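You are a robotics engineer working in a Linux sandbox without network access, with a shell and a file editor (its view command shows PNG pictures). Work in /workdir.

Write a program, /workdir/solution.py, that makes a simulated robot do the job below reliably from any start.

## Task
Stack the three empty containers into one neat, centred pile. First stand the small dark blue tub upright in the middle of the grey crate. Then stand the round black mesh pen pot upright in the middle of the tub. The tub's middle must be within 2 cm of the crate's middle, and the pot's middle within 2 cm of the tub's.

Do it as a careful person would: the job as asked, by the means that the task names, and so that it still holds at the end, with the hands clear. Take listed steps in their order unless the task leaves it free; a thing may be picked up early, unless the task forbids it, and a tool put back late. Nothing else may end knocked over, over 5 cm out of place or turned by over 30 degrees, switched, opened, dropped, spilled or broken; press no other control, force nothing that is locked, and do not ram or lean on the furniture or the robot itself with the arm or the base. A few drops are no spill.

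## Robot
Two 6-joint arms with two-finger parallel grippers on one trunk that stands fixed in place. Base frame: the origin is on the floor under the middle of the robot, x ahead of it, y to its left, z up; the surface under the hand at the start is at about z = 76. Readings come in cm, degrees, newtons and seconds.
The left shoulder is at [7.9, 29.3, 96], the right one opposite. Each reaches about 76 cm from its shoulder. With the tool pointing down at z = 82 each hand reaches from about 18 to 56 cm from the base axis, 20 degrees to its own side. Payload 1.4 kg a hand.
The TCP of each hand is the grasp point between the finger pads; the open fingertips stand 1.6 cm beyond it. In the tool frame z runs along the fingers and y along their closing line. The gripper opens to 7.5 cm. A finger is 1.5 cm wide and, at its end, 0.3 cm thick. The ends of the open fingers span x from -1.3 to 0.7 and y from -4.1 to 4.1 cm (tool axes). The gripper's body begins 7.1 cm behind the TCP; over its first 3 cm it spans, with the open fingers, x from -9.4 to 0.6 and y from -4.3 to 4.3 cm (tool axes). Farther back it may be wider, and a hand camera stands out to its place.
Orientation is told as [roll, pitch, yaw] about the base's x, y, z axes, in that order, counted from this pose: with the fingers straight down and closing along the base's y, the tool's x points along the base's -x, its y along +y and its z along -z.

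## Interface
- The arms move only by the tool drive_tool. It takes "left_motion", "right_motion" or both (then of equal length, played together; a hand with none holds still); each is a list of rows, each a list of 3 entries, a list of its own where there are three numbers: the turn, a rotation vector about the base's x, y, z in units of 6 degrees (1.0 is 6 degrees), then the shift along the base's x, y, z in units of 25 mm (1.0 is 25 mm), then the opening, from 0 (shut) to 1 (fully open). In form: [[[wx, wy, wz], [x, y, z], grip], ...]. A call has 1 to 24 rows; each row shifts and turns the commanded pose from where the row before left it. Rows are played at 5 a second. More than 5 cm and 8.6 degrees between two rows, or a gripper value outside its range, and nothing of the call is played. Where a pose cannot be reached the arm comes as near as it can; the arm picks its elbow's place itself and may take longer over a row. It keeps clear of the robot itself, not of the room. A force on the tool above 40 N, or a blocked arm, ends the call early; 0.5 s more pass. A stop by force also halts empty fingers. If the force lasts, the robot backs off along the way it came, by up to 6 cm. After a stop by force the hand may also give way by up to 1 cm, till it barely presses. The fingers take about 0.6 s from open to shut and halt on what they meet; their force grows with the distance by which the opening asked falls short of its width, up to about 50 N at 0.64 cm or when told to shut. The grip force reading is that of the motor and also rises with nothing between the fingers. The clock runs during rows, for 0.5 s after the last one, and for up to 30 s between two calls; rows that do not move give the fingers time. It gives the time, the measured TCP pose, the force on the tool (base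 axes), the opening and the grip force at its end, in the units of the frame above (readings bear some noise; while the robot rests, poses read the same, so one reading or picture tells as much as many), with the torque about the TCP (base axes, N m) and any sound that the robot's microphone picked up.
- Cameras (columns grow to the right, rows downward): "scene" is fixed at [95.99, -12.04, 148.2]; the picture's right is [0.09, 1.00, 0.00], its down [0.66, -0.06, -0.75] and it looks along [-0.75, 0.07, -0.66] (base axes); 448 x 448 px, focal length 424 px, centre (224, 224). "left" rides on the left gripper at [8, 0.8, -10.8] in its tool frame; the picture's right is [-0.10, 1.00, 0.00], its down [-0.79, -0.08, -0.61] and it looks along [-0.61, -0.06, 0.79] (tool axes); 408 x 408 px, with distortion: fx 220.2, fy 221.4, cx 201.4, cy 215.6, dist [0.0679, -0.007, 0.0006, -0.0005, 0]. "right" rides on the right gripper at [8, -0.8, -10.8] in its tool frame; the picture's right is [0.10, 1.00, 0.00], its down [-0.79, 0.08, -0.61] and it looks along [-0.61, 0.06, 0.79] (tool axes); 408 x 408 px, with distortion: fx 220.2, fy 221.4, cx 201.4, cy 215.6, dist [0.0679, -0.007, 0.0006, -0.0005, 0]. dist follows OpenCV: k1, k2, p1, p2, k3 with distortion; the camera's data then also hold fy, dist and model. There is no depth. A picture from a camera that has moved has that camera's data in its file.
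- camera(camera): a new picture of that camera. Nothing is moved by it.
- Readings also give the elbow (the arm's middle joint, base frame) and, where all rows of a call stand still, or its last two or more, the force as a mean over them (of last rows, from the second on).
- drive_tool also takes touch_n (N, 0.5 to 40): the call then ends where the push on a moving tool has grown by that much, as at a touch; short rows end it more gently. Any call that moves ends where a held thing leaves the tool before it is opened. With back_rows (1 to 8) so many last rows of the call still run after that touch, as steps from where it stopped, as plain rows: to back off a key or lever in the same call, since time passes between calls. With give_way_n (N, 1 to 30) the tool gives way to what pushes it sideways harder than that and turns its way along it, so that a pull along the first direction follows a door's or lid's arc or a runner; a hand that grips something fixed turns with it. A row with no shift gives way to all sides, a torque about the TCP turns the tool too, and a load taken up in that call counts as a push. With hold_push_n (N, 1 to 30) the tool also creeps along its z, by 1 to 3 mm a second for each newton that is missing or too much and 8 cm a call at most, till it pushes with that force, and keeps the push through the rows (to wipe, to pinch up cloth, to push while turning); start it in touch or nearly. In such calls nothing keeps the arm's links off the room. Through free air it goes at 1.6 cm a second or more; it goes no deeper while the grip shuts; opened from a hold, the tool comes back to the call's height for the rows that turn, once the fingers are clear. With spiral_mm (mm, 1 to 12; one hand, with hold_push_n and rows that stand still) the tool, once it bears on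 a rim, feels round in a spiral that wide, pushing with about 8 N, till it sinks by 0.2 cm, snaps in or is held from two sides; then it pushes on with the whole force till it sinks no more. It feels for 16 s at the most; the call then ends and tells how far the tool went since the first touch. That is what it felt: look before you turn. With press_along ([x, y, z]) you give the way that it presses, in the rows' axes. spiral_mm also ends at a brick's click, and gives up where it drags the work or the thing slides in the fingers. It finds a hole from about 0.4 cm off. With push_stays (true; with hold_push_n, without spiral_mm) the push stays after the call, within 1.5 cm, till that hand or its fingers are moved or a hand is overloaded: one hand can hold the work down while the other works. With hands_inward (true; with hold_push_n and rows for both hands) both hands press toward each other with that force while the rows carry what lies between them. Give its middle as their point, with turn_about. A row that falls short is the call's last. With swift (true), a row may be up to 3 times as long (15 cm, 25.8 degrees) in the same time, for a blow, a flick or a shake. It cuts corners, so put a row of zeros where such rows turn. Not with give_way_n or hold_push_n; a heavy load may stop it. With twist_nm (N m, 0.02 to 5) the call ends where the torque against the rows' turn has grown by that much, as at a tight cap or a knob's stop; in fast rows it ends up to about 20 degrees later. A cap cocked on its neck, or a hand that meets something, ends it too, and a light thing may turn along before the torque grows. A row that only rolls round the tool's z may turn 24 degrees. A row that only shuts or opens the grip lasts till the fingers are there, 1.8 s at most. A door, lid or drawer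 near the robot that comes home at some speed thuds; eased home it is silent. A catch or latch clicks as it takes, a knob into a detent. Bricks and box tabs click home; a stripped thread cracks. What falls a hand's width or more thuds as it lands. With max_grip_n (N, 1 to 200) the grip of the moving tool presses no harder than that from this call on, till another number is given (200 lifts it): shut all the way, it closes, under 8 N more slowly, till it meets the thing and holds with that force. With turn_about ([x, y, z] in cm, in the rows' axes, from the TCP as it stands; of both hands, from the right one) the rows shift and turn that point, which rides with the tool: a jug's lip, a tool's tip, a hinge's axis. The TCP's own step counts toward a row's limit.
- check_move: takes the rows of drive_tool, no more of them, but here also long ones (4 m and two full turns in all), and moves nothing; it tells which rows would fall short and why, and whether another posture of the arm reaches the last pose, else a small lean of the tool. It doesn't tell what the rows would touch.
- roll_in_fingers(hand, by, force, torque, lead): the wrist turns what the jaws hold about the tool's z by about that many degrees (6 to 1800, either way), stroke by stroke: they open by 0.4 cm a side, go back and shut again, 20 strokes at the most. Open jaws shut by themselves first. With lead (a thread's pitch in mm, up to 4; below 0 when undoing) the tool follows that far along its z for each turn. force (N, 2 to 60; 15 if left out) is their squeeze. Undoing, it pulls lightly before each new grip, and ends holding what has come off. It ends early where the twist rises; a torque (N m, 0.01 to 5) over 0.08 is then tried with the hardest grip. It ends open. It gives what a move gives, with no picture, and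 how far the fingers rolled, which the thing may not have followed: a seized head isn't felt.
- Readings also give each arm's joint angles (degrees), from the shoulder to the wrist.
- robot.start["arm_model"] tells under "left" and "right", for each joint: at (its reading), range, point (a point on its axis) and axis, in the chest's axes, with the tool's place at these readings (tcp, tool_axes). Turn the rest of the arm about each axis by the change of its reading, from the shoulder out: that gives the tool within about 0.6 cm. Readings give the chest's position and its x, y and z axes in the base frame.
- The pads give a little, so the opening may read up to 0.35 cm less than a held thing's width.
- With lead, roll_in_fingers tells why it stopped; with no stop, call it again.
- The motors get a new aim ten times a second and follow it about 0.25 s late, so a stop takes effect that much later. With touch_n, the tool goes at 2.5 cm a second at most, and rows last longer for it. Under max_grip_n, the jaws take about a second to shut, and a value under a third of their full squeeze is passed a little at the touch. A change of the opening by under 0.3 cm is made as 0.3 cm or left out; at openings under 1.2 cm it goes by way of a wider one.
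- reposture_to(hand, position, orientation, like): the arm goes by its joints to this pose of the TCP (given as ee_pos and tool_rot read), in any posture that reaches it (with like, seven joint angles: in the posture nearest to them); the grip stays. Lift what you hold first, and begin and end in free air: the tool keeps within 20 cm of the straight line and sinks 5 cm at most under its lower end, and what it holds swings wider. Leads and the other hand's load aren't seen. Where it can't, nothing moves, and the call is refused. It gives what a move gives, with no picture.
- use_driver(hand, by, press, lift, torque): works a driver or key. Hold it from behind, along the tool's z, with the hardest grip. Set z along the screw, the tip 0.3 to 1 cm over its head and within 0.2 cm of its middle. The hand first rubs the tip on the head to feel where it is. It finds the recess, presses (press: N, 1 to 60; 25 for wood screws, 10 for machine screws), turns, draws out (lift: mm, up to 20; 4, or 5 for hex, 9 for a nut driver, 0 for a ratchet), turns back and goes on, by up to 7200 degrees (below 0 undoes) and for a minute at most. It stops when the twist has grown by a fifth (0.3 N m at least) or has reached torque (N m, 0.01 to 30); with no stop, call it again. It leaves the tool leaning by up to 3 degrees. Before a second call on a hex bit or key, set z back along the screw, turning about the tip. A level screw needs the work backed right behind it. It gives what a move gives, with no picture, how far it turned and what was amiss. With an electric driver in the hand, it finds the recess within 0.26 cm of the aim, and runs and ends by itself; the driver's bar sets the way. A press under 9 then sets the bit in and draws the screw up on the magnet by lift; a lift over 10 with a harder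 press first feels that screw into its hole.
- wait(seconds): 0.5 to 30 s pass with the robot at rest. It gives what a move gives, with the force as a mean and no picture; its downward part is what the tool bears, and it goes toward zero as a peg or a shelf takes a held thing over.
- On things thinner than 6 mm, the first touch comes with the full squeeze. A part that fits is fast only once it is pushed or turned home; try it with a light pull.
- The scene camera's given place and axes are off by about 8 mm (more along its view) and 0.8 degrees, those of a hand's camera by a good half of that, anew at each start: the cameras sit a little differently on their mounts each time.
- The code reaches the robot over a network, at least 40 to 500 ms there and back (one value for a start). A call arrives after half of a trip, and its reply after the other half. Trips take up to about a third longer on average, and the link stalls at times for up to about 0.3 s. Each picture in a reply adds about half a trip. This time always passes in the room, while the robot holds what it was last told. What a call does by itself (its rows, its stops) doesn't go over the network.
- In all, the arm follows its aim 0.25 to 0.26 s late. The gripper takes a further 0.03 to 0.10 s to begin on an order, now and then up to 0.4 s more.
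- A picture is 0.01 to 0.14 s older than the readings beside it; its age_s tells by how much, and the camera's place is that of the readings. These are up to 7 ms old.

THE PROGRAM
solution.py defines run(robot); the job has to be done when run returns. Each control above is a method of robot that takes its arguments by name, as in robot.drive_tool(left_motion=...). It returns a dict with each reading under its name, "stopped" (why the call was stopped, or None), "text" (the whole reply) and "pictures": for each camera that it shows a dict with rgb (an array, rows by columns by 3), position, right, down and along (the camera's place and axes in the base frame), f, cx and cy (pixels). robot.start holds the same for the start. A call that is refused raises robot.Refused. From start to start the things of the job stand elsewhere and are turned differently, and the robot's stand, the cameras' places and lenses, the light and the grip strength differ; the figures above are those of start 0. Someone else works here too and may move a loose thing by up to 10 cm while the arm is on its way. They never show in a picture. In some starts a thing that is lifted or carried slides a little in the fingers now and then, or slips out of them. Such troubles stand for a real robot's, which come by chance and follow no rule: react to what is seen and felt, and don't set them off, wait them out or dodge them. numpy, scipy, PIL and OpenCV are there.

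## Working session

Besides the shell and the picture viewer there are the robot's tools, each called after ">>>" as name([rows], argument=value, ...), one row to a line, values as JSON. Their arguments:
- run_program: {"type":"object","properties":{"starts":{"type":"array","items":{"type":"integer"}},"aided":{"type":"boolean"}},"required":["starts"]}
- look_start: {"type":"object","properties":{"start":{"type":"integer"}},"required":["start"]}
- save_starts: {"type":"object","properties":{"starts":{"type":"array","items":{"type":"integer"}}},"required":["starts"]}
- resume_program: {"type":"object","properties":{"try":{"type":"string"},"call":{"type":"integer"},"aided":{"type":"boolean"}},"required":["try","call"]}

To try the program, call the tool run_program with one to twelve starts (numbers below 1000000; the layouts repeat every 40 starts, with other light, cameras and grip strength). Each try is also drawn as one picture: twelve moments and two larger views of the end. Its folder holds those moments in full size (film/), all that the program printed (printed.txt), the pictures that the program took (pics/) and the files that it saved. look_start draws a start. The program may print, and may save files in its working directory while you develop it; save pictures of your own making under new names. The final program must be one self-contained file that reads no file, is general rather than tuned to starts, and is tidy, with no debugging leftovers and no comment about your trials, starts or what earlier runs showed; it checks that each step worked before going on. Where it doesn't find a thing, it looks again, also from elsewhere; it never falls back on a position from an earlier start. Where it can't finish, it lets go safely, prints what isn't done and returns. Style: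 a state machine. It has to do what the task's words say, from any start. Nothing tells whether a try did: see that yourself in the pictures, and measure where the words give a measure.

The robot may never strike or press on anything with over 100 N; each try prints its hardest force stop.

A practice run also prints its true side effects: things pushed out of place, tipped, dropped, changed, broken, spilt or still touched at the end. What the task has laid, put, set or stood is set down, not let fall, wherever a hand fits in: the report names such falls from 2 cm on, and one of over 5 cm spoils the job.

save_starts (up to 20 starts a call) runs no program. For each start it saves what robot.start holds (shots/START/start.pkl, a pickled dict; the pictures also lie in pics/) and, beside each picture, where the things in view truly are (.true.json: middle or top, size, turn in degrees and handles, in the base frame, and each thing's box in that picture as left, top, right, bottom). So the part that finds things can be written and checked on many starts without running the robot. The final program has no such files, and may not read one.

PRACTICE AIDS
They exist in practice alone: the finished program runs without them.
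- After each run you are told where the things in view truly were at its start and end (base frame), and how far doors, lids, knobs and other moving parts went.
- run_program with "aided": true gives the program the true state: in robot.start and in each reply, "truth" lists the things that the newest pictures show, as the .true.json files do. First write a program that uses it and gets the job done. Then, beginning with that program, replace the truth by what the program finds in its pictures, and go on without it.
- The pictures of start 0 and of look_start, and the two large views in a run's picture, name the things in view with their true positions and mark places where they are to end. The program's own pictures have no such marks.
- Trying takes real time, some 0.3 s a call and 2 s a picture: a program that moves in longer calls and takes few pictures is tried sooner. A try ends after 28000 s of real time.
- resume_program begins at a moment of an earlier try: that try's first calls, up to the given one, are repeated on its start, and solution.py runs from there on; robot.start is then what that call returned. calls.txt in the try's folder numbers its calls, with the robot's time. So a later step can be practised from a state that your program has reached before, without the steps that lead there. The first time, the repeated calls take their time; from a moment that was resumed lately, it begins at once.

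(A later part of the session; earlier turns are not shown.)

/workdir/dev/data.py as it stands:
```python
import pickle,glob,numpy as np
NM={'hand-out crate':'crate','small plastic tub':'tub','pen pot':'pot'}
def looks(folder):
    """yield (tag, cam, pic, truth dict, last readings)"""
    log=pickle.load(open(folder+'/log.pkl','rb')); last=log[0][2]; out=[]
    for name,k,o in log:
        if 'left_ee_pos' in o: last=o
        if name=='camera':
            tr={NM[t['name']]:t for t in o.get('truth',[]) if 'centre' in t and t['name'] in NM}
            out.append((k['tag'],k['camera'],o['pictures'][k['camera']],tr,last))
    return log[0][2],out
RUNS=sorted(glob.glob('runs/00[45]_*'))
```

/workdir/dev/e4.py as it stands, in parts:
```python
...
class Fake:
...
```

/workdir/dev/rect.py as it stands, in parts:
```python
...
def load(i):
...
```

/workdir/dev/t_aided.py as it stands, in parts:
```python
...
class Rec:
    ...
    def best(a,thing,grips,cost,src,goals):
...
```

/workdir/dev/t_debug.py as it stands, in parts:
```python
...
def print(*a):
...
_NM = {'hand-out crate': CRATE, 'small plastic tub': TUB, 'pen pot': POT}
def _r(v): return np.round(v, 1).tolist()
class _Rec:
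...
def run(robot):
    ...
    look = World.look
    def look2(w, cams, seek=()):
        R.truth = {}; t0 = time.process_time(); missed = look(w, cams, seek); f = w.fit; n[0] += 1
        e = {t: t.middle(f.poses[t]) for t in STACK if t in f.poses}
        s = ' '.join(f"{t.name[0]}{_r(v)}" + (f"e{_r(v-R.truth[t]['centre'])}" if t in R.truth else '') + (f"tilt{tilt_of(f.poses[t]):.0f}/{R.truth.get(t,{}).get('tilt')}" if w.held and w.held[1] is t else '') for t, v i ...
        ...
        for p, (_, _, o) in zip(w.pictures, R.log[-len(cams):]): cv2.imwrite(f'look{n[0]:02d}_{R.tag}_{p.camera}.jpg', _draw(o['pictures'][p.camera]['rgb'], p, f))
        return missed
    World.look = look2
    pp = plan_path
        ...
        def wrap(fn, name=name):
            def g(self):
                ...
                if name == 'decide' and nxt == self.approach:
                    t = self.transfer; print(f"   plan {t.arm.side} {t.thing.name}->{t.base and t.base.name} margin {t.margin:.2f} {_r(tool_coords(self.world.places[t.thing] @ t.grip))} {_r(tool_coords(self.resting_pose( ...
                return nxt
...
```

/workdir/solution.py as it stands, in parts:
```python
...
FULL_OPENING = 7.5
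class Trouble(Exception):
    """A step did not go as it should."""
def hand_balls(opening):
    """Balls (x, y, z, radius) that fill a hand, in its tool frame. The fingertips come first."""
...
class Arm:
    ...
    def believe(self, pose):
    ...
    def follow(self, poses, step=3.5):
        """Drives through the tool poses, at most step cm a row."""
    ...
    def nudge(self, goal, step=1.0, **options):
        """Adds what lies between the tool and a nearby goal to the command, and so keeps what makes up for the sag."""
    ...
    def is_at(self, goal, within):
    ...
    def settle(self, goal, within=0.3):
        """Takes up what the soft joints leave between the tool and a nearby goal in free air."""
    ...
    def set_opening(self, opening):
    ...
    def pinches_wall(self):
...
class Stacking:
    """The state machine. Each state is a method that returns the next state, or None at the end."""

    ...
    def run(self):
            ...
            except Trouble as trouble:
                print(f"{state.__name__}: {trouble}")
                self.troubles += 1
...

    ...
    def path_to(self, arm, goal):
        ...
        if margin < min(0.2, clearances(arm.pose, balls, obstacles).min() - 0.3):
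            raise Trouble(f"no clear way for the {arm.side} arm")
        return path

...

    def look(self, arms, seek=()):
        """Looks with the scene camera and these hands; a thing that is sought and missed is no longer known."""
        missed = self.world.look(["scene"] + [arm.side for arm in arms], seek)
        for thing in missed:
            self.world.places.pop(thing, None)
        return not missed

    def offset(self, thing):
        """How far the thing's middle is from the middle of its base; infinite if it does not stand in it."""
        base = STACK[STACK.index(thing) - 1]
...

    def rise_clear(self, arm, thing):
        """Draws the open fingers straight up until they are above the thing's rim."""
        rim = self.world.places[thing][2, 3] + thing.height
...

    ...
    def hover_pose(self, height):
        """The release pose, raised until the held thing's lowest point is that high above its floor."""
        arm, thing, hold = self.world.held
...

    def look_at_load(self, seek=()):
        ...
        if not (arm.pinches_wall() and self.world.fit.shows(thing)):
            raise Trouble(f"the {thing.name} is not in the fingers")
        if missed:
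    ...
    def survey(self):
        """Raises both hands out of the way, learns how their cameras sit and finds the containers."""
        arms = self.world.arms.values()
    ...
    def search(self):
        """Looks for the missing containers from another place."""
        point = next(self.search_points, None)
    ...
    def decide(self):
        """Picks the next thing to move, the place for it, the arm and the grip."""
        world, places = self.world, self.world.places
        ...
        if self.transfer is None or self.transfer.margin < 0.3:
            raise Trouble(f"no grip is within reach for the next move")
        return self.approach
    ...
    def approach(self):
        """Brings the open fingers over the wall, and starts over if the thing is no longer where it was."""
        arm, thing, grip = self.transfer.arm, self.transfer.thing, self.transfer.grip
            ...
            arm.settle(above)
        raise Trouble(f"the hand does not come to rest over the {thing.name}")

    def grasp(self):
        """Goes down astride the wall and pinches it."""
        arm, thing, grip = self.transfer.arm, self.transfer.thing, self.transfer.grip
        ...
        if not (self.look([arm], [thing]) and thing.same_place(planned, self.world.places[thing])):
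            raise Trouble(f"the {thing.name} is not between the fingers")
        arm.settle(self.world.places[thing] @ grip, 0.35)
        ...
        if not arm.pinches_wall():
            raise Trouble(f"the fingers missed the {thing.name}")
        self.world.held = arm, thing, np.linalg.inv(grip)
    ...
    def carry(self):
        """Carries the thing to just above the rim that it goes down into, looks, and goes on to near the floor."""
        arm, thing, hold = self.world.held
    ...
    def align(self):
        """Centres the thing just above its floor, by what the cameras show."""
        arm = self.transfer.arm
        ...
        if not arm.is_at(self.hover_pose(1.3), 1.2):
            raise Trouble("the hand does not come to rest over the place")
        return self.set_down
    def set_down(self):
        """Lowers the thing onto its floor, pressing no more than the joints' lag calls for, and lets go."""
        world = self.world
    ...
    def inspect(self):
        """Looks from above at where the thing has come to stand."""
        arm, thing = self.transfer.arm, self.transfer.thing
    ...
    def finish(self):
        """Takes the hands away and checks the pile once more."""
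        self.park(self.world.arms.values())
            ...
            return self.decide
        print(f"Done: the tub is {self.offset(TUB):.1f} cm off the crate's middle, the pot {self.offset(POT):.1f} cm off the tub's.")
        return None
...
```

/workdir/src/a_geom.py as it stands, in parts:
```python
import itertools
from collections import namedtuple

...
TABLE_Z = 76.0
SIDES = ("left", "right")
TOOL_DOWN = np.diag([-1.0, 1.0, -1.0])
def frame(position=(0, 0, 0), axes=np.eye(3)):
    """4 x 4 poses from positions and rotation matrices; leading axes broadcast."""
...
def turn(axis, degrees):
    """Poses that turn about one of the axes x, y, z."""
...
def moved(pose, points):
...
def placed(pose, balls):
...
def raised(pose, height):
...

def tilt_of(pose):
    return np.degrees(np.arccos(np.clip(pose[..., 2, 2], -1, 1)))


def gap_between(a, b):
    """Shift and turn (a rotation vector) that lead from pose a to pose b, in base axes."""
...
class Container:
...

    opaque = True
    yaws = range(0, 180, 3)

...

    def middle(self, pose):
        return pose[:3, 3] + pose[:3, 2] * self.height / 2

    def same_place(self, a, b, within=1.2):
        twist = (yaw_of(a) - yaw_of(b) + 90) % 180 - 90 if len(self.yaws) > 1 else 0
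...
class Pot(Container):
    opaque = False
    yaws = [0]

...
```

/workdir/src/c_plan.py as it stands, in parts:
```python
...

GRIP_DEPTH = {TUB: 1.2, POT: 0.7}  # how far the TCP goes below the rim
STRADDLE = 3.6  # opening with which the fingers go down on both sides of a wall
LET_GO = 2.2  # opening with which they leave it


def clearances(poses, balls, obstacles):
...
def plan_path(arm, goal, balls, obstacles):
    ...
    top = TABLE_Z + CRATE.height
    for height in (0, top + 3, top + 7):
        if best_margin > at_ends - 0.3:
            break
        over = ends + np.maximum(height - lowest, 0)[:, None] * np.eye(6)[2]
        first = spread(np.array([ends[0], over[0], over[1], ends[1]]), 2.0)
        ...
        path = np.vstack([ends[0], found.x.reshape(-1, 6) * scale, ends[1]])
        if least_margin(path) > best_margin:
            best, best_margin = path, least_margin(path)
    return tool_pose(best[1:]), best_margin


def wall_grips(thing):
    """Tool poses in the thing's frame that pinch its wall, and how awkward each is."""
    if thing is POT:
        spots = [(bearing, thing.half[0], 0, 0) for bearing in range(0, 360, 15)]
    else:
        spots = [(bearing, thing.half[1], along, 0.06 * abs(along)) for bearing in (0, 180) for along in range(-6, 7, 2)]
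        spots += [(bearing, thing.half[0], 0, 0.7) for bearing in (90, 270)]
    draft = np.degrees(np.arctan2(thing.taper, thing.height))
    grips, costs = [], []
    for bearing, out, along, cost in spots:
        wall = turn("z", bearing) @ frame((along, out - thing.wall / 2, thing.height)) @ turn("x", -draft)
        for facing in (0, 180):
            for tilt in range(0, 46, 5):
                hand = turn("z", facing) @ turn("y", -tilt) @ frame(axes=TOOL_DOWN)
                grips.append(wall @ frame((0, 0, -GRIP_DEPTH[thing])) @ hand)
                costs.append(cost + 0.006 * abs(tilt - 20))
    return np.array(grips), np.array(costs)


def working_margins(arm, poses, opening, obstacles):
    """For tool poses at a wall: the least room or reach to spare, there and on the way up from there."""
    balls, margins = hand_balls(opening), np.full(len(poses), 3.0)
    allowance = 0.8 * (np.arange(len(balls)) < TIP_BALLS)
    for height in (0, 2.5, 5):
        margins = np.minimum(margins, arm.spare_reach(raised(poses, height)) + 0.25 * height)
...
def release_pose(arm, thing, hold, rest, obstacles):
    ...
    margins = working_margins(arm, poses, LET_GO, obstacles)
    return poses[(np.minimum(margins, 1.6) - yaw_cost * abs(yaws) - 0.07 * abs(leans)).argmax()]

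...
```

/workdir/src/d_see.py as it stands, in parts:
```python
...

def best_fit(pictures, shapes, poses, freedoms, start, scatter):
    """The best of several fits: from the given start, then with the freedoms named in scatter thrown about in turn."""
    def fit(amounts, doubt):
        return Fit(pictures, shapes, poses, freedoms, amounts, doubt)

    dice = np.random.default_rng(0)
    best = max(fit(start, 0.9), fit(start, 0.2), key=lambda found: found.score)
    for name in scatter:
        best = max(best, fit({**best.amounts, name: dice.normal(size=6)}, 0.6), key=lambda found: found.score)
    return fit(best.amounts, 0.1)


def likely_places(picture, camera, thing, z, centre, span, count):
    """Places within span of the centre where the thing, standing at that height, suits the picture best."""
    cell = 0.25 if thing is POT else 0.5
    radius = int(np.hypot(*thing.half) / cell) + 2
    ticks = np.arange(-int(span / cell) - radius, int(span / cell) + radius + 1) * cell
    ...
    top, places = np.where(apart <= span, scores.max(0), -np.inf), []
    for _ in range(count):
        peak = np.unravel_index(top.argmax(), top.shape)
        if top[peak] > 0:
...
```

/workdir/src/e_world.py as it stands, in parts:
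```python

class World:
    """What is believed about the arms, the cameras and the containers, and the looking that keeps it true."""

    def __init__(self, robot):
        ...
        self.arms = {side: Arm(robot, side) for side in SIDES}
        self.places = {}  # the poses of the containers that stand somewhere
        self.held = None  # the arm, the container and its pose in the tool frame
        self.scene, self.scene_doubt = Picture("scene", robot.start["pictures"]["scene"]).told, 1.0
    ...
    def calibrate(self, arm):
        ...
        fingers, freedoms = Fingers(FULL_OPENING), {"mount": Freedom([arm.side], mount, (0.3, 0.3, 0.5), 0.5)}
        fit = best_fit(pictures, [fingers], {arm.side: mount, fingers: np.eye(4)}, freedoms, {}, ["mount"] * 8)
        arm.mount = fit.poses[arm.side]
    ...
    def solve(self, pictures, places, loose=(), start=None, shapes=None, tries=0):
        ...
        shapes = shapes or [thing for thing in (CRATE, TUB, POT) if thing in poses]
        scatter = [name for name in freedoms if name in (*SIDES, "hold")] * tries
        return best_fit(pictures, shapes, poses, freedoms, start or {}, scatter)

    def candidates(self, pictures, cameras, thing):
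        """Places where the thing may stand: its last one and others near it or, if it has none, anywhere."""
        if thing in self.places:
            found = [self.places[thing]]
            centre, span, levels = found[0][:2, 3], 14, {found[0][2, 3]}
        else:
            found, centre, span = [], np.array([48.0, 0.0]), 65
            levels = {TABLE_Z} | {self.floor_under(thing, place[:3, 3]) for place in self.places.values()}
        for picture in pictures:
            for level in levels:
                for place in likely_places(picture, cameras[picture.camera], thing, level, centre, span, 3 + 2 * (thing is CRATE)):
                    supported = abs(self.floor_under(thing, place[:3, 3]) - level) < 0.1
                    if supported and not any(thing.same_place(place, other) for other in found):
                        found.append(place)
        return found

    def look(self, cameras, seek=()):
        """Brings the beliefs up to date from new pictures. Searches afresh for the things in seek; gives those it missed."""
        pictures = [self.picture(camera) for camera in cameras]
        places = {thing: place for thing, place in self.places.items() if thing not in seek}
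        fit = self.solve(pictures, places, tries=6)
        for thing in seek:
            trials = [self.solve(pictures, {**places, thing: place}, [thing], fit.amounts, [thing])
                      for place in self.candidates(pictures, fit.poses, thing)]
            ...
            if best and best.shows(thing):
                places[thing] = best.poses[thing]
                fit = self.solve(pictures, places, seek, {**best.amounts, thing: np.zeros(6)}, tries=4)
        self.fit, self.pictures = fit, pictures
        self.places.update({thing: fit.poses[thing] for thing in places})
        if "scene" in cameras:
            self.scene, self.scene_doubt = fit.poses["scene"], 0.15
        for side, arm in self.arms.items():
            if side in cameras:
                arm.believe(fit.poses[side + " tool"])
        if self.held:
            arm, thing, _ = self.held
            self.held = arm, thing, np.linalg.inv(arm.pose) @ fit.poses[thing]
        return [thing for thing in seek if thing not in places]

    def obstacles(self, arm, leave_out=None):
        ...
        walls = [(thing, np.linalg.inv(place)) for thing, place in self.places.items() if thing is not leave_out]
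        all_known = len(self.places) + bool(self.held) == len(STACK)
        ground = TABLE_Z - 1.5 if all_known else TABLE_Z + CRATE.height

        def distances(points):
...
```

```bash
cd /workdir; cp -r src src_v1; cat dev/e4.py | head -40; python3 - <<'E'
import pickle
s=pickle.load(open('shots/0/start.pkl','rb'))
print(s['arm_model']['left']['range'], s['arm_model']['left']['at'])
import json,glob,collections
c=collections.Counter()
for i in range(40):
    f=glob.glob(f'shots/{i}/pics/*scene.true.json')
    if f:
        for t in json.load(open(f[0])):
            if t['name']=='small plastic tub' and 'centre' in t: c[tuple(t['centre'][:2])]+=1
print(sorted(c.items()))
E
```

```text
from lib import *
class Fake:
    def __init__(s,st): s.start=st; s.pics={}
    def camera(s,camera): return {'pictures':{camera:s.pics[camera]}}
def replay(folder,quiet=False):
    st,L=looks(folder); R=Fake(st); w=World(R); groups=[]
    for tag,cam,data,tr,rd in L:
        if not groups or groups[-1][0]!=tag: groups.append([tag,{},{},rd])
        groups[-1][1][cam]=data; groups[-1][2].update(tr)
    ims=[];lab=[];rows=[]
    for tag,pics,tr,rd in groups:
        if tag=='start': continue
        R.pics=pics; t0=time.time()
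        for s,a in w.arms.items():
            a.note(rd)
        k=tag.split(); th=TH.get(k[-1]); arm=w.arms['left' if th is TUB else 'right']; cams=list(pics); seek=[]
        if tag=='survey':
            for s,a in w.arms.items(): w.calibrate(a,[(st['pictures'][s],tool_pose(np.r_[st[s+'_ee_pos'],st[s+'_tool_rot']])),(pics[s],a.read)])
            seek=[CRATE,TUB,POT]
        elif k[0] in('pre','pre3','verify'): seek=[th]
        elif k[0]=='lift': w.held=(arm,th,np.linalg.inv(last)@w.places.pop(th))
        elif k[0]=='up':
            p=last@w.held[2]; w.held=None; w.places[th]=standing(*p[:2,3],w.floor_under(th,p[:3,3]),yaw_of(p))
        w.look(cams,seek); last=arm.pose; f=w.fit
        e={n:f.poses[t][:3,3]+f.poses[t][:3,2]*t.height/2-tr[n]['centre'] for n,t in TH.items() if n in tr and t in f.poses}
        if 'crate' in e: c=f.poses[CRATE][:3,3]+(0,0,8.5)-tr['crate']['centre']; rows.append((tag,th,e,c))
        if not quiet: print(f'{tag:11s}',*[f'{n[0]}{(v-c*(n!="crate")).round(1).tolist()}' for n,v in e.items() if th is None or TH[n] is th],'tilt %.0f/%s'%(tilt_of(f.poses[th]),tr[th.name]['tilt']) if w.held and th.name in tr else '','h',arm.shift.round(1).tolist(),Rotation.from_matrix(arm.twist).as_rotvec(degrees=True).round(1).tolist(),sup(f),f'{time.time()-t0:.1f}s')
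        for p in w.pictures:
            if p.camera!='scene' or tag=='survey': ims.append(draw(pics[p.camera]['rgb'],p,f)); lab.append(tag)
    return ims,lab,rows
if __name__=='__main__':
    ims,lab,rows=replay(sys.argv[1]); pickle.dump((ims,lab),open('/tmp/ims.pkl','wb'))
    k=[i for i,l in enumerate(lab) if l.split()[0] in('survey','pre','over','hover','verify','up')]
    mont([ims[i] for i in k][:16],'pics/m.png',4,480,[lab[i] for i in k])
[[-148.0, 173.0], [-88.0, 118.0], [0.0, 0.0], [2.0, 175.0], [-88.0, 88.0], [2.0, 178.0], [-118.0, 118.0]] [18.9, 17.42, 0.0, 91.13, 71.05, 90.25, 18.95]Traceback (most recent call last):
  File "<stdin>", line 10, in <module>
TypeError: string indices must be integers, not 'str'
```

```bash
cd /workdir; python3 - <<'E'
import re
p='src/c_plan.py'; s=open(p).read()
s=s.replace('''GRIP_DEPTH = {TUB: 1.2, POT: 0.7}  # how far the TCP goes below the rim
''','')
old=s[s.index('def wall_grips'):s.index('def working_margins')]
new='''def wall_grips(thing):
    """Tool poses in the thing's frame that pinch its wall, and how poor a grip each is.

    The tub holds best deep and at the middle of a long wall, where its weight does not swing it in the fingers."""
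    if thing is POT:
        spots, depths = [(bearing, thing.half[0], 0, 0) for bearing in range(0, 360, 15)], {0.7: 0}
    else:
        spots = [(bearing, thing.half[1], along, 0.4 * abs(along)) for bearing in (0, 180) for along in (-4, -2, -1, 0, 1, 2, 4)]
        spots += [(bearing, thing.half[0], 0, 0.7) for bearing in (90, 270)]
        depths = {2.6: 0, 1.9: 0.25, 1.2: 0.6}
    draft = np.degrees(np.arctan2(thing.taper, thing.height))
    grips, costs = [], []
    for (bearing, out, along, cost), depth in itertools.product(spots, depths):
        wall = turn("z", bearing) @ frame((along, out - thing.wall / 2, thing.height)) @ turn("x", -draft)
        for facing, tilt in itertools.product((0, 180), range(0, 46, 5)):
            grips.append(wall @ frame((0, 0, -depth)) @ turn("z", facing) @ turn("y", -tilt) @ frame(axes=TOOL_DOWN))
            costs.append(cost + depths[depth] + 0.006 * abs(tilt - 20))
    return np.array(grips), np.array(costs)


'''
s=s.replace(old,new); open(p,'w').write(s)
E
cat > dev/e7.py <<'E'
from lib import *
from e4 import Fake
st=pickle.load(open('shots/0/start.pkl','rb'))
def desc(t,w):
    g=t.grip; return f'{t.arm.side[0]} merit {t.merit:.2f} margin {t.margin:.2f} grip {g[:3,3].round(1).tolist()} tilt {180-tilt_of(g):.0f} yaw {yaw_of(t.spot):.0f}'
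for x in (42,47,52,57):
  for y in (-12,-7,-2,3,8):
    J=Stacking(Fake(st)); w=J.world
    for a in w.arms.values(): a.read=parking(a)
    w.places={CRATE:standing(x,y,76,90),TUB:standing(x-3,y+31,76,0),POT:standing(x-9,y-30,76,0)}
    w.bare_table=lambda *a:True
    spots=[(standing(0,0,CRATE.floor,yaw),c) for yaw,c in {0:0,90:.4,180:0,270:.4}.items()]
    t0=time.time(); t=plan_transfer(w,TUB,CRATE,spots); s=f'{x} {y:3d} {desc(t,w)} {time.time()-t0:.1f}s'
    if t.merit<1.7:
        place=w.places[TUB]; best=None
        for spot,cost in table_spots(w,TUB,place):
            f=plan_transfer(w,TUB,None,[(spot,0)]); w.places[TUB]=spot; u=plan_transfer(w,TUB,CRATE,spots); w.places[TUB]=place
            m=min(f.merit,u.merit)-cost
            if best is None or m>best[0]: best=(m,spot[:2,3]-place[:2,3],desc(u,w))
        s+=f'\n        via {best}'
    print(s)
E
export OMP_NUM_THREADS=1 OPENBLAS_NUM_THREADS=1; python3 dev/e7.py
```

```text
42 -12 l merit 1.68 margin 2.37 grip [10.4, -0.0, 6.5] tilt 7 yaw 0 0.1s
        via (np.float64(2.4200907001637626), array([0.00, 3.00]), 'l merit 2.51 margin 2.55 grip [-0.0, -6.0, 6.5] tilt 21 yaw 180')
42  -7 l merit 2.38 margin 2.48 grip [0.0, 6.0, 6.5] tilt 40 yaw 180 0.1s
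42  -2 l merit 2.44 margin 2.67 grip [0.0, 6.0, 6.5] tilt 35 yaw 180 0.1s
42   3 l merit 2.50 margin 2.66 grip [0.0, 6.0, 6.5] tilt 25 yaw 180 0.1s
42   8 l merit 2.53 margin 2.67 grip [0.0, 6.0, 6.5] tilt 21 yaw 180 0.1s
47 -12 l merit 0.62 margin 2.41 grip [4.0, 6.0, 6.5] tilt 30 yaw -90 0.0s
        via (np.float64(2.3869827795399576), array([0.00, 3.00]), 'l merit 2.48 margin 2.53 grip [-0.0, -6.0, 6.5] tilt 25 yaw 180')
47  -7 l merit 1.30 margin 1.47 grip [0.0, 6.0, 6.5] tilt 11 yaw -90 0.0s
        via (np.float64(2.4200907001637626), array([0.00, 3.00]), 'l merit 2.51 margin 2.55 grip [-0.0, -6.0, 6.5] tilt 21 yaw 180')
47  -2 l merit 2.21 margin 2.52 grip [0.0, 6.0, 6.5] tilt 7 yaw -90 0.0s
47   3 l merit 2.33 margin 2.42 grip [0.0, 6.0, 6.5] tilt 45 yaw 180 0.0s
47   8 l merit 2.41 margin 2.67 grip [0.0, 6.0, 6.5] tilt 40 yaw 180 0.1s
52 -12 l merit -0.87 margin 1.54 grip [4.0, 6.1, 7.9] tilt 40 yaw -90 0.0s
        via (np.float64(2.3354298723611495), array([0.00, 3.00]), 'l merit 2.43 margin 2.58 grip [-0.0, -6.0, 6.5] tilt 35 yaw 180')
52  -7 l merit 0.09 margin 2.03 grip [4.0, 6.1, 7.2] tilt 35 yaw -90 0.0s
        via (np.float64(2.3869827795399576), array([0.00, 3.00]), 'l merit 2.48 margin 2.53 grip [-0.0, -6.0, 6.5] tilt 25 yaw 180')
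52  -2 l merit 0.88 margin 1.73 grip [2.0, 6.0, 6.5] tilt 21 yaw -90 0.0s
        via (np.float64(2.4200907001637626), array([0.00, 3.00]), 'l merit 2.51 margin 2.55 grip [-0.0, -6.0, 6.5] tilt 21 yaw 180')
52   3 l merit 1.41 margin 2.21 grip [2.0, 6.0, 6.5] tilt 16 yaw -90 0.0s
        via (np.float64(2.4200907001637626), array([0.00, 3.00]), 'l merit 2.51 margin 2.55 grip [-0.0, -6.0, 6.5] tilt 21 yaw 180')
52   8 l merit 1.83 margin 2.44 grip [1.0, 6.0, 6.5] tilt 11 yaw -90 0.0s
57 -12 l merit -0.85 margin -0.30 grip [0.0, 6.0, 6.5] tilt 35 yaw -90 0.0s
        via (np.float64(2.0459605186814493), array([0.00, 3.00]), 'l merit 2.14 margin 2.07 grip [-0.0, -6.0, 6.5] tilt 45 yaw 180')
57  -7 l merit -1.02 margin -0.16 grip [-1.0, 6.0, 6.5] tilt 25 yaw -90 0.0s
        via (np.float64(2.309561294337579), array([0.00, 3.00]), 'l merit 2.40 margin 2.60 grip [-0.0, -6.0, 6.5] tilt 40 yaw 180')
57  -2 l merit -0.31 margin 1.69 grip [4.0, 6.1, 7.2] tilt 35 yaw -90 0.0s
        via (np.float64(2.3601993647719923), array([0.00, 3.00]), 'l merit 2.45 margin 2.55 grip [-0.0, -6.0, 6.5] tilt 30 yaw 180')
57   3 l merit 0.27 margin 1.94 grip [4.0, 6.0, 6.5] tilt 30 yaw -90 0.0s
        via (np.float64(2.4200907001637626), array([0.00, 3.00]), 'l merit 2.51 margin 2.55 grip [-0.0, -6.0, 6.5] tilt 21 yaw 180')
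57   8 l merit 0.65 margin 0.76 grip [0.0, 6.0, 6.5] tilt 11 yaw 0 0.0s
        via (np.float64(2.420090700163762), array([0.00, 3.00]), 'l merit 2.51 margin 2.55 grip [-0.0, -6.0, 6.5] tilt 21 yaw 180')
```

```bash
cd /workdir; python3 - <<'E'
def sub(p, pairs):
    s=open(p).read()
    for a,b in pairs:
        assert s.count(a)==1,(p,a,s.count(a))
        s=s.replace(a,b)
    open(p,'w').write(s)

sub('src/a_geom.py',[('''    opaque = True
''',''),('''    opaque = False
''',''),('''    def middle(self, pose):
        return pose[:3, 3] + pose[:3, 2] * self.height / 2

''',''),('''def tilt_of(pose):
    return np.degrees(np.arccos(np.clip(pose[..., 2, 2], -1, 1)))


''','')])

sub('src/c_plan.py',[('''LET_GO = 2.2  # opening with which they leave it
''','''LET_GO = 2.2  # opening with which they leave it
SLIDE_ROOM = 3.0  # extra room under a carried thing, should it slide in the fingers
'''),
('''    for height in (0, top + 3, top + 7):
        if best_margin > at_ends - 0.3:
            break
''','''    for height in (0, top + 3, top + 7) if best_margin < 2.7 else ():
'''),
('''        if least_margin(path) > best_margin:
            best, best_margin = path, least_margin(path)
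''','''        if least_margin(path) > best_margin - 0.1:
            best, best_margin = path, least_margin(path)
            if best_margin > at_ends - 0.3:
                break
'''),
('''def working_margins(''','''def before_rim(thing, grip, height):
    """The grip, drawn back out of the thing's mouth until the TCP is that far beyond its rim."""
    return raised(grip, thing.height + height - grip[2, 3])


def working_margins('''),
('for height in (0, 2.5, 5):','for height in (0, 3, 6):'),
('np.minimum(margins, 1.6) - yaw_cost','np.minimum(margins, 1.0) - yaw_cost'),
])

sub('src/d_see.py',[('''def best_fit(pictures, shapes, poses, freedoms, start, scatter):
    """The best of several fits: from the given start, then with the freedoms named in scatter thrown about in turn."""
''','''def throws(name, count):
    """Scattered amounts for a freedom, to start fits from."""
    return [{name: amounts} for amounts in np.random.default_rng(0).normal(size=(count, 6))]


def best_fit(pictures, shapes, poses, freedoms, start, changes):
    """The best of several fits: from the given start, then from the best so far with each of the changes in turn."""
'''),
('''    dice = np.random.default_rng(0)
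''',''),
('''    for name in scatter:
        best = max(best, fit({**best.amounts, name: dice.normal(size=6)}, 0.6), key=lambda found: found.score)
''','''    for change in changes:
        best = max(best, fit({**best.amounts, **change}, 0.6), key=lambda found: found.score)
''')])

sub('src/e_world.py',[('''        self.places = {}  # the poses of the containers that stand somewhere
''','''        self.places = {}  # the poses in which the containers were last seen standing
        self.missing = set(STACK)  # those that are yet to be found, or found again
'''),
('freedoms, {}, ["mount"] * 8)','freedoms, {}, throws("mount", 8))'),
('''        scatter = [name for name in freedoms if name in (*SIDES, "hold")] * tries
        return best_fit(pictures, shapes, poses, freedoms, start or {}, scatter)
''','''        changes = [change for side in SIDES if side in freedoms for change in throws(side, tries)]
        if self.held and tries:
            changes += [{"hold": (0, 0, slide, 0, swing, 0)} for slide, swing in SLIDES_AND_SWINGS]
        return best_fit(pictures, shapes, poses, freedoms, start or {}, changes)
'''),
('''

class World:''','''

# Ways in which a held thing may have moved in the fingers, in units of their usual sizes.
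SLIDES_AND_SWINGS = [(3, 0), (1, -2), (1, 2), (1, -4), (1, 4), (1, -6), (1, 6), (0, 0)]


class World:'''),
('''        """Places where the thing may stand: its last one and others near it or, if it has none, anywhere."""
        if thing in self.places:
            found = [self.places[thing]]
            centre, span, levels = found[0][:2, 3], 14, {found[0][2, 3]}
        else:
            found, centre, span = [], np.array([48.0, 0.0]), 65
            levels = {TABLE_Z} | {self.floor_under(thing, place[:3, 3]) for place in self.places.values()}
        for picture in pictures:
            for level in levels:
                for place in likely_places(picture, cameras[picture.camera], thing, level, centre, span, 3 + 2 * (thing is CRATE)):
                    supported = abs(self.floor_under(thing, place[:3, 3]) - level) < 0.1
                    if supported and not any(thing.same_place(place, other) for other in found):
                        found.append(place)
        return found
''','''        """Places where the thing may stand: its last one, others near it and, if it is missing, anywhere."""
        found = [self.places[thing]] if thing in self.places else []
        areas = [(place[:3, 3], 14) for place in found]
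        if thing in self.missing:
            areas.append((np.array([48, 0, TABLE_Z]), 65))
            areas += [(self.places[base][:3, 3] + (0, 0, base.floor), base.half[0])
                      for base in STACK[:STACK.index(thing)] if base in self.places]
        for picture, (centre, span) in itertools.product(pictures, areas):
            for place in likely_places(picture, cameras[picture.camera], thing, centre, span):
                supported = abs(self.floor_under(thing, place[:3, 3]) - centre[2]) < 0.1
                if supported and not any(thing.same_place(place, other) for other in found):
                    found.append(place)
        return found
'''),
('''        """Brings the beliefs up to date from new pictures. Searches afresh for the things in seek; gives those it missed."""
        pictures = [self.picture(camera) for camera in cameras]
        places = {thing: place for thing, place in self.places.items() if thing not in seek}
''','''        """Brings the beliefs up to date from new pictures. Searches afresh for the things in seek; tells if it found them."""
        pictures = [self.picture(camera) for camera in cameras]
        places = {thing: place for thing, place in self.places.items() if thing not in {*seek, *self.missing}}
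'''),
('''        for thing in seek:
            trials''','''        for thing in sorted(seek, key=STACK.index):
            trials'''),
('''                places[thing] = best.poses[thing]
''','''                places[thing] = self.places[thing] = best.poses[thing]
'''),
('''        return [thing for thing in seek if thing not in places]
''','''        self.missing = {*seek, *self.missing} - set(places)
        return not self.missing & set(seek)
'''),
('''        all_known = len(self.places) + bool(self.held) == len(STACK)
        ground = TABLE_Z - 1.5 if all_known else TABLE_Z + CRATE.height
''','''        ground = TABLE_Z + CRATE.height if self.missing and not self.held else TABLE_Z - 1.5
'''),
])
sub('src/d_see.py',[('''def likely_places(picture, camera, thing, z, centre, span, count):
    """Places within span of the centre where the thing, standing at that height, suits the picture best."""
    cell = 0.25 if thing is POT else 0.5
''','''def likely_places(picture, camera, thing, centre, span):
    """Places within span of the centre, and level with it, where the standing thing suits the picture best."""
    z, cell = centre[2], 0.25 if thing is POT else 0.5
'''),('    for _ in range(count):\n        peak','    for _ in range(5 if thing is CRATE else 3):\n        peak')])
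E
cat > src/f_job.py <<'E'


# ------------------------------------------------------------------ the job

NEAT = 1.2  # a container farther off its base's middle is set again
GOOD_ENOUGH = 1.6  # the same once it has been set again twice, or is the base for the next
MOST_TROUBLES = 15
MOST_GRIPS = 14
SEARCH_POINTS = [(48, 12), (48, -12), (45, 45), (45, -45), (68, 25), (68, -25), (30, 65), (30, -65)]


class Stacking:
    """The state machine. Each state is a method that returns the next state, or None at the end."""

    def __init__(self, robot):
        self.world = World(robot)
        self.transfer = None  # the move in hand
        self.origin = None  # where the held thing was picked up
        self.homes = {}  # where each container last stood on the table
        self.settings = {TUB: 0, POT: 0}
        self.troubles = self.troubles_with_load = self.grips = self.plans = self.searches = 0

    def run(self):
        state = self.survey
        while state:
            try:
                state = state()
            except Trouble as trouble:
                print(f"{state.__name__}: {trouble}")
                self.troubles += 1
                state = self.recover if self.troubles <= MOST_TROUBLES else self.give_up

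    # ---- helpers

    def path_to(self, arm, goal):
        balls = hand_balls(arm.opening)
        if self.world.held and self.world.held[0] is arm:
            _, thing, hold = self.world.held
            below = thing.balls[thing.balls[:, 2] == 0] - (0, 0, SLIDE_ROOM, 0)
            balls = np.vstack([balls, placed(hold, thing.balls), placed(hold, below)])
        obstacles = self.world.obstacles(arm)
        path, margin = plan_path(arm, goal, balls, obstacles)
        if margin < min(0.2, clearances(arm.pose, balls, obstacles).min() - 0.3):
            raise Trouble(f"no clear way for the {arm.side} arm")
        return path

    def go(self, arm, goal):
        if not arm.is_at(goal, 2):
            arm.follow(self.path_to(arm, goal))

    def park(self, but=None):
        for arm in self.world.arms.values():
            if arm is not but:
                self.go(arm, parking(arm))

    def look_down_at(self, point, arm, seek):
        self.park(but=arm)
        self.go(arm, lookout(arm, point))
        arm.set_opening(FULL_OPENING)
        self.world.look([arm], seek)

    def look_at_load(self, seek=()):
        arm, thing, _ = self.world.held
        self.world.look([arm], seek)
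        if not (arm.pinches_wall() and self.world.fit.shows(thing)):
            raise Trouble(f"the {thing.name} is not in the fingers")
        if self.transfer.base and not self.world.fit.shows(CRATE):
            raise Trouble("the crate is not where it was")

    def offset(self, thing):
        """How far the thing's middle is from the middle of its base; infinite if it does not stand in it."""
        base, places = STACK[STACK.index(thing) - 1], self.world.places
        if not {thing, base} <= set(places) - self.world.missing:
            return np.inf
        x, y, z = places[thing][:3, 3] - places[base][:3, 3]
        return np.hypot(x, y) if abs(z - base.floor) < 0.1 else np.inf

    def next_thing(self):
        for thing in (TUB, POT):
            settled = self.settings[thing] > 2 or (thing is TUB and self.transfer and self.transfer.thing is POT)
            if self.offset(thing) > (GOOD_ENOUGH if settled else NEAT):
                return thing
        return None

    def plan_stacking(self, thing):
        """The transfer onto its base or, where that leaves only poor grips, first to a spot that gives a good one."""
        world, base = self.world, STACK[STACK.index(thing) - 1]
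        yaws = dict.fromkeys(range(0, 360, 15), 0) if thing is POT else {0: 0, 90: 0.4, 180: 0, 270: 0.4}
        spots = [(standing(0, 0, base.floor, yaw), cost) for yaw, cost in yaws.items()]
        best, place = plan_transfer(world, thing, base, spots), world.places[thing]
        if best.merit < 1.7 and place[2, 3] < TABLE_Z + 0.1 and self.grips < MOST_GRIPS // 2:
            to_beat = best.merit + 0.5
            for spot, cost in table_spots(world, thing, place):
                first = plan_transfer(world, thing, None, [(spot, 0)])
                world.places[thing] = spot
                merit = min(first.merit + 0.5, plan_transfer(world, thing, base, spots).merit) - cost
                world.places[thing] = place
                if merit > to_beat:
                    best, to_beat = first, merit
        return best

    def resting_pose(self):
        return self.world.places.get(self.transfer.base, np.eye(4)) @ self.transfer.spot

    def hover_pose(self, height):
        """The release pose, raised until the held thing's lowest point is that high above its floor."""
        arm, thing, hold = self.world.held
        rest = self.resting_pose()
        pose = release_pose(arm, thing, hold, rest, self.world.obstacles(arm))
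        return raised(pose, height + rest[2, 3] - moved(pose @ hold, thing.balls[:, :3])[:, 2].min())

    def rise_clear(self, arm, thing):
        """Draws the open fingers straight up until they are above the thing's rim."""
        rim = self.world.places[thing][2, 3] + thing.height
        above = raised(arm.pose, max(rim + 4.8 - arm.pose[2, 3], 0))
        for _ in range(3):
            if arm.pose[2, 3] < above[2, 3] - 1:
                arm.nudge(above)

    def let_go(self, floor):
        """Opens the fingers and takes the thing to stand on that floor, right under where it was held."""
        arm, thing, hold = self.world.held
        place = arm.pose @ hold
        self.world.held, self.world.places[thing] = None, standing(*place[:2, 3], floor, yaw_of(place))
        arm.set_opening(LET_GO)
        self.rise_clear(arm, thing)

    def unload(self):
        """Lowers what is still held straight down until it meets something, and lets go. It must then be found again."""
        arm, thing, hold = self.world.held
        place = arm.pose @ hold
        floor = self.world.floor_under(thing, place[:3, 3])
        if arm.pinches_wall():
            with contextlib.suppress(Trouble):
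                arm.nudge(raised(arm.pose, floor - place[2, 3] - 0.5), step=0.5, touch_n=15)
        self.world.missing.add(thing)
        self.let_go(floor)

    def free_hand(self):
        """Gets the working hand off and away from the thing."""
        arm, thing = self.transfer.arm, self.transfer.thing
        if self.world.held:
            self.unload()
        if arm.grip == 0:
            arm.set_opening(LET_GO)
        self.rise_clear(arm, thing)

    # ---- states

    def survey(self):
        """Raises both hands out of the way, learns how their cameras sit and finds the containers."""
        self.park()
        for arm in self.world.arms.values():
            arm.set_opening(FULL_OPENING)
            self.world.calibrate(arm)
        self.world.look(self.world.arms.values(), STACK)
        return self.decide

    def search(self):
        """Looks for the missing containers from another place."""
        if self.searches == len(SEARCH_POINTS):
            return self.give_up
        point = np.array(SEARCH_POINTS[self.searches])
        self.searches += 1
        self.look_down_at(point, self.world.arms["left" if point[1] > 0 else "right"], self.world.missing)
        return self.decide

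    def decide(self):
        """Picks the next thing to move, the place for it, the arm and the grip."""
        world, places = self.world, self.world.places
        if world.missing:
            return self.search
        self.searches, self.plans = 0, self.plans + 1
        self.homes.update({thing: place for thing, place in places.items() if place[2, 3] < TABLE_Z + 0.1})
        thing = self.next_thing()
        if thing is None:
            return self.finish
        if self.grips >= MOST_GRIPS or self.plans > 3 * MOST_GRIPS:
            return self.give_up
        if thing is TUB and places[POT][2, 3] > TABLE_Z + 0.1:
            transfer = plan_transfer(world, POT, None, table_spots(world, POT, self.homes[POT]) if POT in self.homes else [])
        else:
            transfer = self.plan_stacking(thing)
        if transfer is None or transfer.margin < 0.3:
            raise Trouble("no grip is within reach for the next move")
        self.transfer = transfer
        return self.approach

    def approach(self):
        """Brings the open fingers over the wall, and starts over if the thing is no longer where it was."""
        world, arm, thing, grip = self.world, self.transfer.arm, self.transfer.thing, self.transfer.grip
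        planned = world.places[thing]
        self.park(but=arm)
        arm.set_opening(STRADDLE)
        self.go(arm, planned @ before_rim(thing, grip, 5.3))
        for _ in range(4):
            before = world.places[thing]
            if not (world.look([arm], [thing]) and thing.same_place(planned, world.places[thing], 1.5)):
                return self.decide
            above = world.places[thing] @ before_rim(thing, grip, 3.5)
            if thing.same_place(before, world.places[thing], 0.6) and arm.is_at(above, 0.7):
                return self.grasp
            arm.settle(above)
        raise Trouble(f"the hand does not come to rest over the {thing.name}")

    def grasp(self):
        """Goes down astride the wall and pinches it."""
        world, arm, thing, grip = self.world, self.transfer.arm, self.transfer.thing, self.transfer.grip
        self.grips += 1
        planned = world.places[thing]
        arm.nudge(planned @ grip, touch_n=min(15 + 3 * self.troubles, 30))
        if not (world.look([arm], [thing]) and thing.same_place(planned, world.places[thing])):
            raise Trouble(f"the {thing.name} is not between the fingers")
        arm.settle(world.places[thing] @ grip, 0.35)
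        arm.set_opening(0)
        if not arm.pinches_wall():
            raise Trouble(f"the fingers missed the {thing.name}")
        world.held = arm, thing, np.linalg.inv(grip)
        self.origin, self.troubles_with_load = world.places.pop(thing), 0
        return self.lift

    def lift(self):
        """Lifts the thing a little and sees how it sits in the fingers; after a trouble, also where the others are."""
        self.transfer.arm.nudge(raised(self.transfer.arm.pose, 3.5))
        self.look_at_load(STACK[:STACK.index(self.transfer.thing)] if self.troubles_with_load else ())
        if self.world.missing or self.troubles_with_load > 2 or (self.transfer.base is TUB and self.offset(TUB) > GOOD_ENOUGH):
            self.transfer = self.transfer._replace(base=None, spot=self.origin)
        return self.carry

    def carry(self):
        """Carries the thing to just above the rim that it goes down into, looks, and goes on to near the floor."""
        world, base = self.world, self.transfer.base
        arm, thing, hold = world.held
        path = self.path_to(arm, self.hover_pose(3))
        if base:
            planned = world.places[base]
            lowest = moved(path @ hold, thing.balls[:, :3])[..., 2].min(-1)
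            high = np.nonzero(lowest > planned[2, 3] + base.height + 2.5)[0]
            if len(high):
                arm.follow(path[:high[-1] + 1], step=3)
                self.look_at_load([base])
                if world.missing or not base.same_place(planned, world.places[base]):
                    raise Trouble(f"the {base.name} is not where it was")
                path = self.path_to(arm, self.hover_pose(3))
        arm.follow(path, step=2)
        self.look_at_load()
        return self.align

    def align(self):
        """Centres the thing just above its floor, by what the cameras show."""
        arm = self.transfer.arm
        for _ in range(3):
            arm.settle(self.hover_pose(1.3), 0.25)
            self.look_at_load()
            if arm.is_at(self.hover_pose(1.3), 0.5):
                return self.set_down
        if not arm.is_at(self.hover_pose(1.3), 1.5):
            raise Trouble("the hand does not come to rest over the place")
        return self.set_down

    def set_down(self):
        """Lowers the thing onto its floor, pressing no more than the joints' lag calls for, and lets go."""
        arm, thing, hold = self.world.held
        rest = self.resting_pose()
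        level = (rest @ np.linalg.inv(hold))[2, 3]
        allowed = arm.pose[2, 3] - level + 1.0
        while arm.pose[2, 3] > level + 0.1 and allowed > 0.1:
            drop = min(arm.pose[2, 3] - level + 0.1, allowed)
            arm.nudge(raised(arm.pose, -drop), step=0.5)
            allowed -= drop
        self.settings[thing] += self.transfer.base is not None
        self.let_go(rest[2, 3])
        return self.inspect

    def inspect(self):
        """Looks from above at where the thing has come to stand."""
        arm, thing = self.transfer.arm, self.transfer.thing
        if self.transfer.base:
            self.look_down_at(self.world.places[CRATE][:3, 3], arm, STACK[:STACK.index(thing) + 1])
        else:
            self.world.look([arm], [thing])
        return self.decide

    def finish(self):
        """Takes the hands away and checks the pile once more."""
        self.park()
        self.world.look(self.world.arms.values(), STACK)
        if self.next_thing():
            return self.decide
        print(f"Done: the tub is {self.offset(TUB):.1f} cm off the crate's middle, the pot {self.offset(POT):.1f} cm off the tub's.")
        return None

    def recover(self):
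        """Goes on with what is still held; else draws back and looks where things are."""
        if self.transfer is None:
            return self.survey
        arm, thing = self.transfer.arm, self.transfer.thing
        self.troubles_with_load += 1
        if self.world.held and arm.pinches_wall() and self.troubles_with_load <= 4:
            return self.lift
        self.free_hand()
        self.look_down_at(self.world.places[thing][:3, 3], arm, STACK[:STACK.index(thing) + 1])
        return self.decide

    def give_up(self):
        """Lets go safely, takes the hands away and tells what is left undone."""
        for step in [self.free_hand] * bool(self.transfer) + [self.park]:
            with contextlib.suppress(Trouble):
                step()
        for base, thing in zip(STACK, STACK[1:]):
            if self.offset(thing) > GOOD_ENOUGH:
                print(f"Not done: the {thing.name} is not seen standing in the middle of the {base.name}.")
        return None


def run(robot):
    Stacking(robot).run()
E
python3 - <<'E'
def sub(p, pairs):
    s=open(p).read()
    for a,b in pairs:
        assert s.count(a)==1,(p,a,s.count(a))
        s=s.replace(a,b)
    open(p,'w').write(s)
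import os; os.chdir('/workdir')
sub('src/a_geom.py',[('import itertools\n','import contextlib\nimport itertools\n')])
sub('src/e_world.py',[('''    def look(self, cameras, seek=()):
        """Brings the beliefs up to date from new pictures. Searches afresh for the things in seek; tells if it found them."""
        pictures = [self.picture(camera) for camera in cameras]
''','''    def look(self, arms, seek=()):
        """Brings the beliefs up to date from new pictures of the scene camera and these arms' cameras.

        It searches afresh for the things in seek, and tells whether it found them all."""
        pictures = [self.picture(camera) for camera in ["scene"] + [arm.side for arm in arms]]
'''),('''        if "scene" in cameras:
            self.scene, self.scene_doubt = fit.poses["scene"], 0.15
        for side, arm in self.arms.items():
            if side in cameras:
                arm.believe(fit.poses[side + " tool"])
''','''        self.scene, self.scene_doubt = fit.poses["scene"], 0.15
        for arm in arms:
            arm.believe(fit.poses[arm.side + " tool"])
''')])
sub('dev/t_debug.py',[('''    def look2(w, cams, seek=()):
        R.truth = {}; t0 = time.process_time(); missed = look(w, cams, seek); f = w.fit; n[0] += 1
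        e = {t: t.middle(f.poses[t]) for t in STACK if t in f.poses}''','''    def look2(w, arms, seek=()):
        arms = list(arms); cams = ['scene'] + [a.side for a in arms]
        R.truth = {}; t0 = time.process_time(); ok = look(w, arms, seek); missed = w.missing; f = w.fit; n[0] += 1
        e = {t: f.poses[t][:3, 3] + f.poses[t][:3, 2] * t.height / 2 for t in STACK if t in f.poses}'''),
('        return missed\n','        return ok\n'),
('def _r(v):','def tilt_of(pose): return np.degrees(np.arccos(np.clip(pose[..., 2, 2], -1, 1)))\ndef _r(v):'),
("margin {t.margin:.2f} {_r(tool","merit {t.merit:.2f} margin {t.margin:.2f} grip{_r(t.grip[:3,3])} {_r(tool")])
sub('dev/lib.py',[("TH={","def tilt_of(pose): return np.degrees(np.arccos(np.clip(pose[..., 2, 2], -1, 1)))\nTH={")])
E
cat src/*.py dev/t_debug.py > solution.py; python3 -m pyflakes solution.py 2>&1 | head; python3 -c "import solution"
python3 - <<'E'
import re,glob,collections
lo=collections.defaultdict(list)
for f in glob.glob('/workdir/runs/0[01][089]_*/dbg.txt'):
    if '102' in f: continue
    for l in open(f):
        if 'hold[' in l:
            c=[(float(a),int(b)) for a,b in re.findall(r' [slr]c([\d.]+)/(\d+)',l) if int(b)>=25]
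            lo[f.split('/')[-2]].append(max(c)[0] if c else 0)
print({k:min(v) for k,v in lo.items()})
E
```

```text
python3.13: No module named pyflakes
{'010_start103': 0.7, '010_start104': 0.77, '009_start24': 0.71, '010_start109': 0.75, '009_start27': 0.53, '010_start100': 0.75, '010_start107': 0.72, '008_start12': 0.75, '010_start105': 0.73, '010_start111': 0.7, '010_start110': 0.83, '010_start106': 0.73, '009_start16': 0.57, '009_start58': 0.6, '010_start101': 0.7, '010_start108': 0.76, '009_start30': 0.74, '009_start14': 0.76}
```

```bash
cd /workdir; ls runs/009_start27/*scene.jpg | head -20 | tr '\n' ' '; python3 dev/mont.py pics/m.png 3 440 runs/009_start27/look01*scene.jpg runs/009_start27/look07*scene.jpg runs/009_start27/look08*scene.jpg runs/009_start58/look01*scene.jpg runs/009_start58/look07*scene.jpg runs/009_start16/look07*scene.jpg
```

```text
runs/009_start27/look01_survey_scene.jpg runs/009_start27/look02_approach_scene.jpg runs/009_start27/look03_approach_scene.jpg runs/009_start27/look04_approach_scene.jpg runs/009_start27/look05_grasp_scene.jpg runs/009_start27/look06_lift_scene.jpg runs/009_start27/look07_carry_scene.jpg runs/009_start27/look08_carry_scene.jpg runs/009_start27/look09_align_scene.jpg runs/009_start27/look10_align_scene.jpg runs/009_start27/look11_inspect_scene.jpg runs/009_start27/look12_approach_scene.jpg runs/009_start27/look13_approach_scene.jpg runs/009_start27/look14_grasp_scene.jpg runs/009_start27/look15_lift_scene.jpg runs/009_start27/look16_carry_scene.jpg runs/009_start27/look17_carry_scene.jpg runs/009_start27/look18_align_scene.jpg runs/009_start27/look19_inspect_scene.jpg runs/009_start27/look20_finish_scene.jpg 
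```

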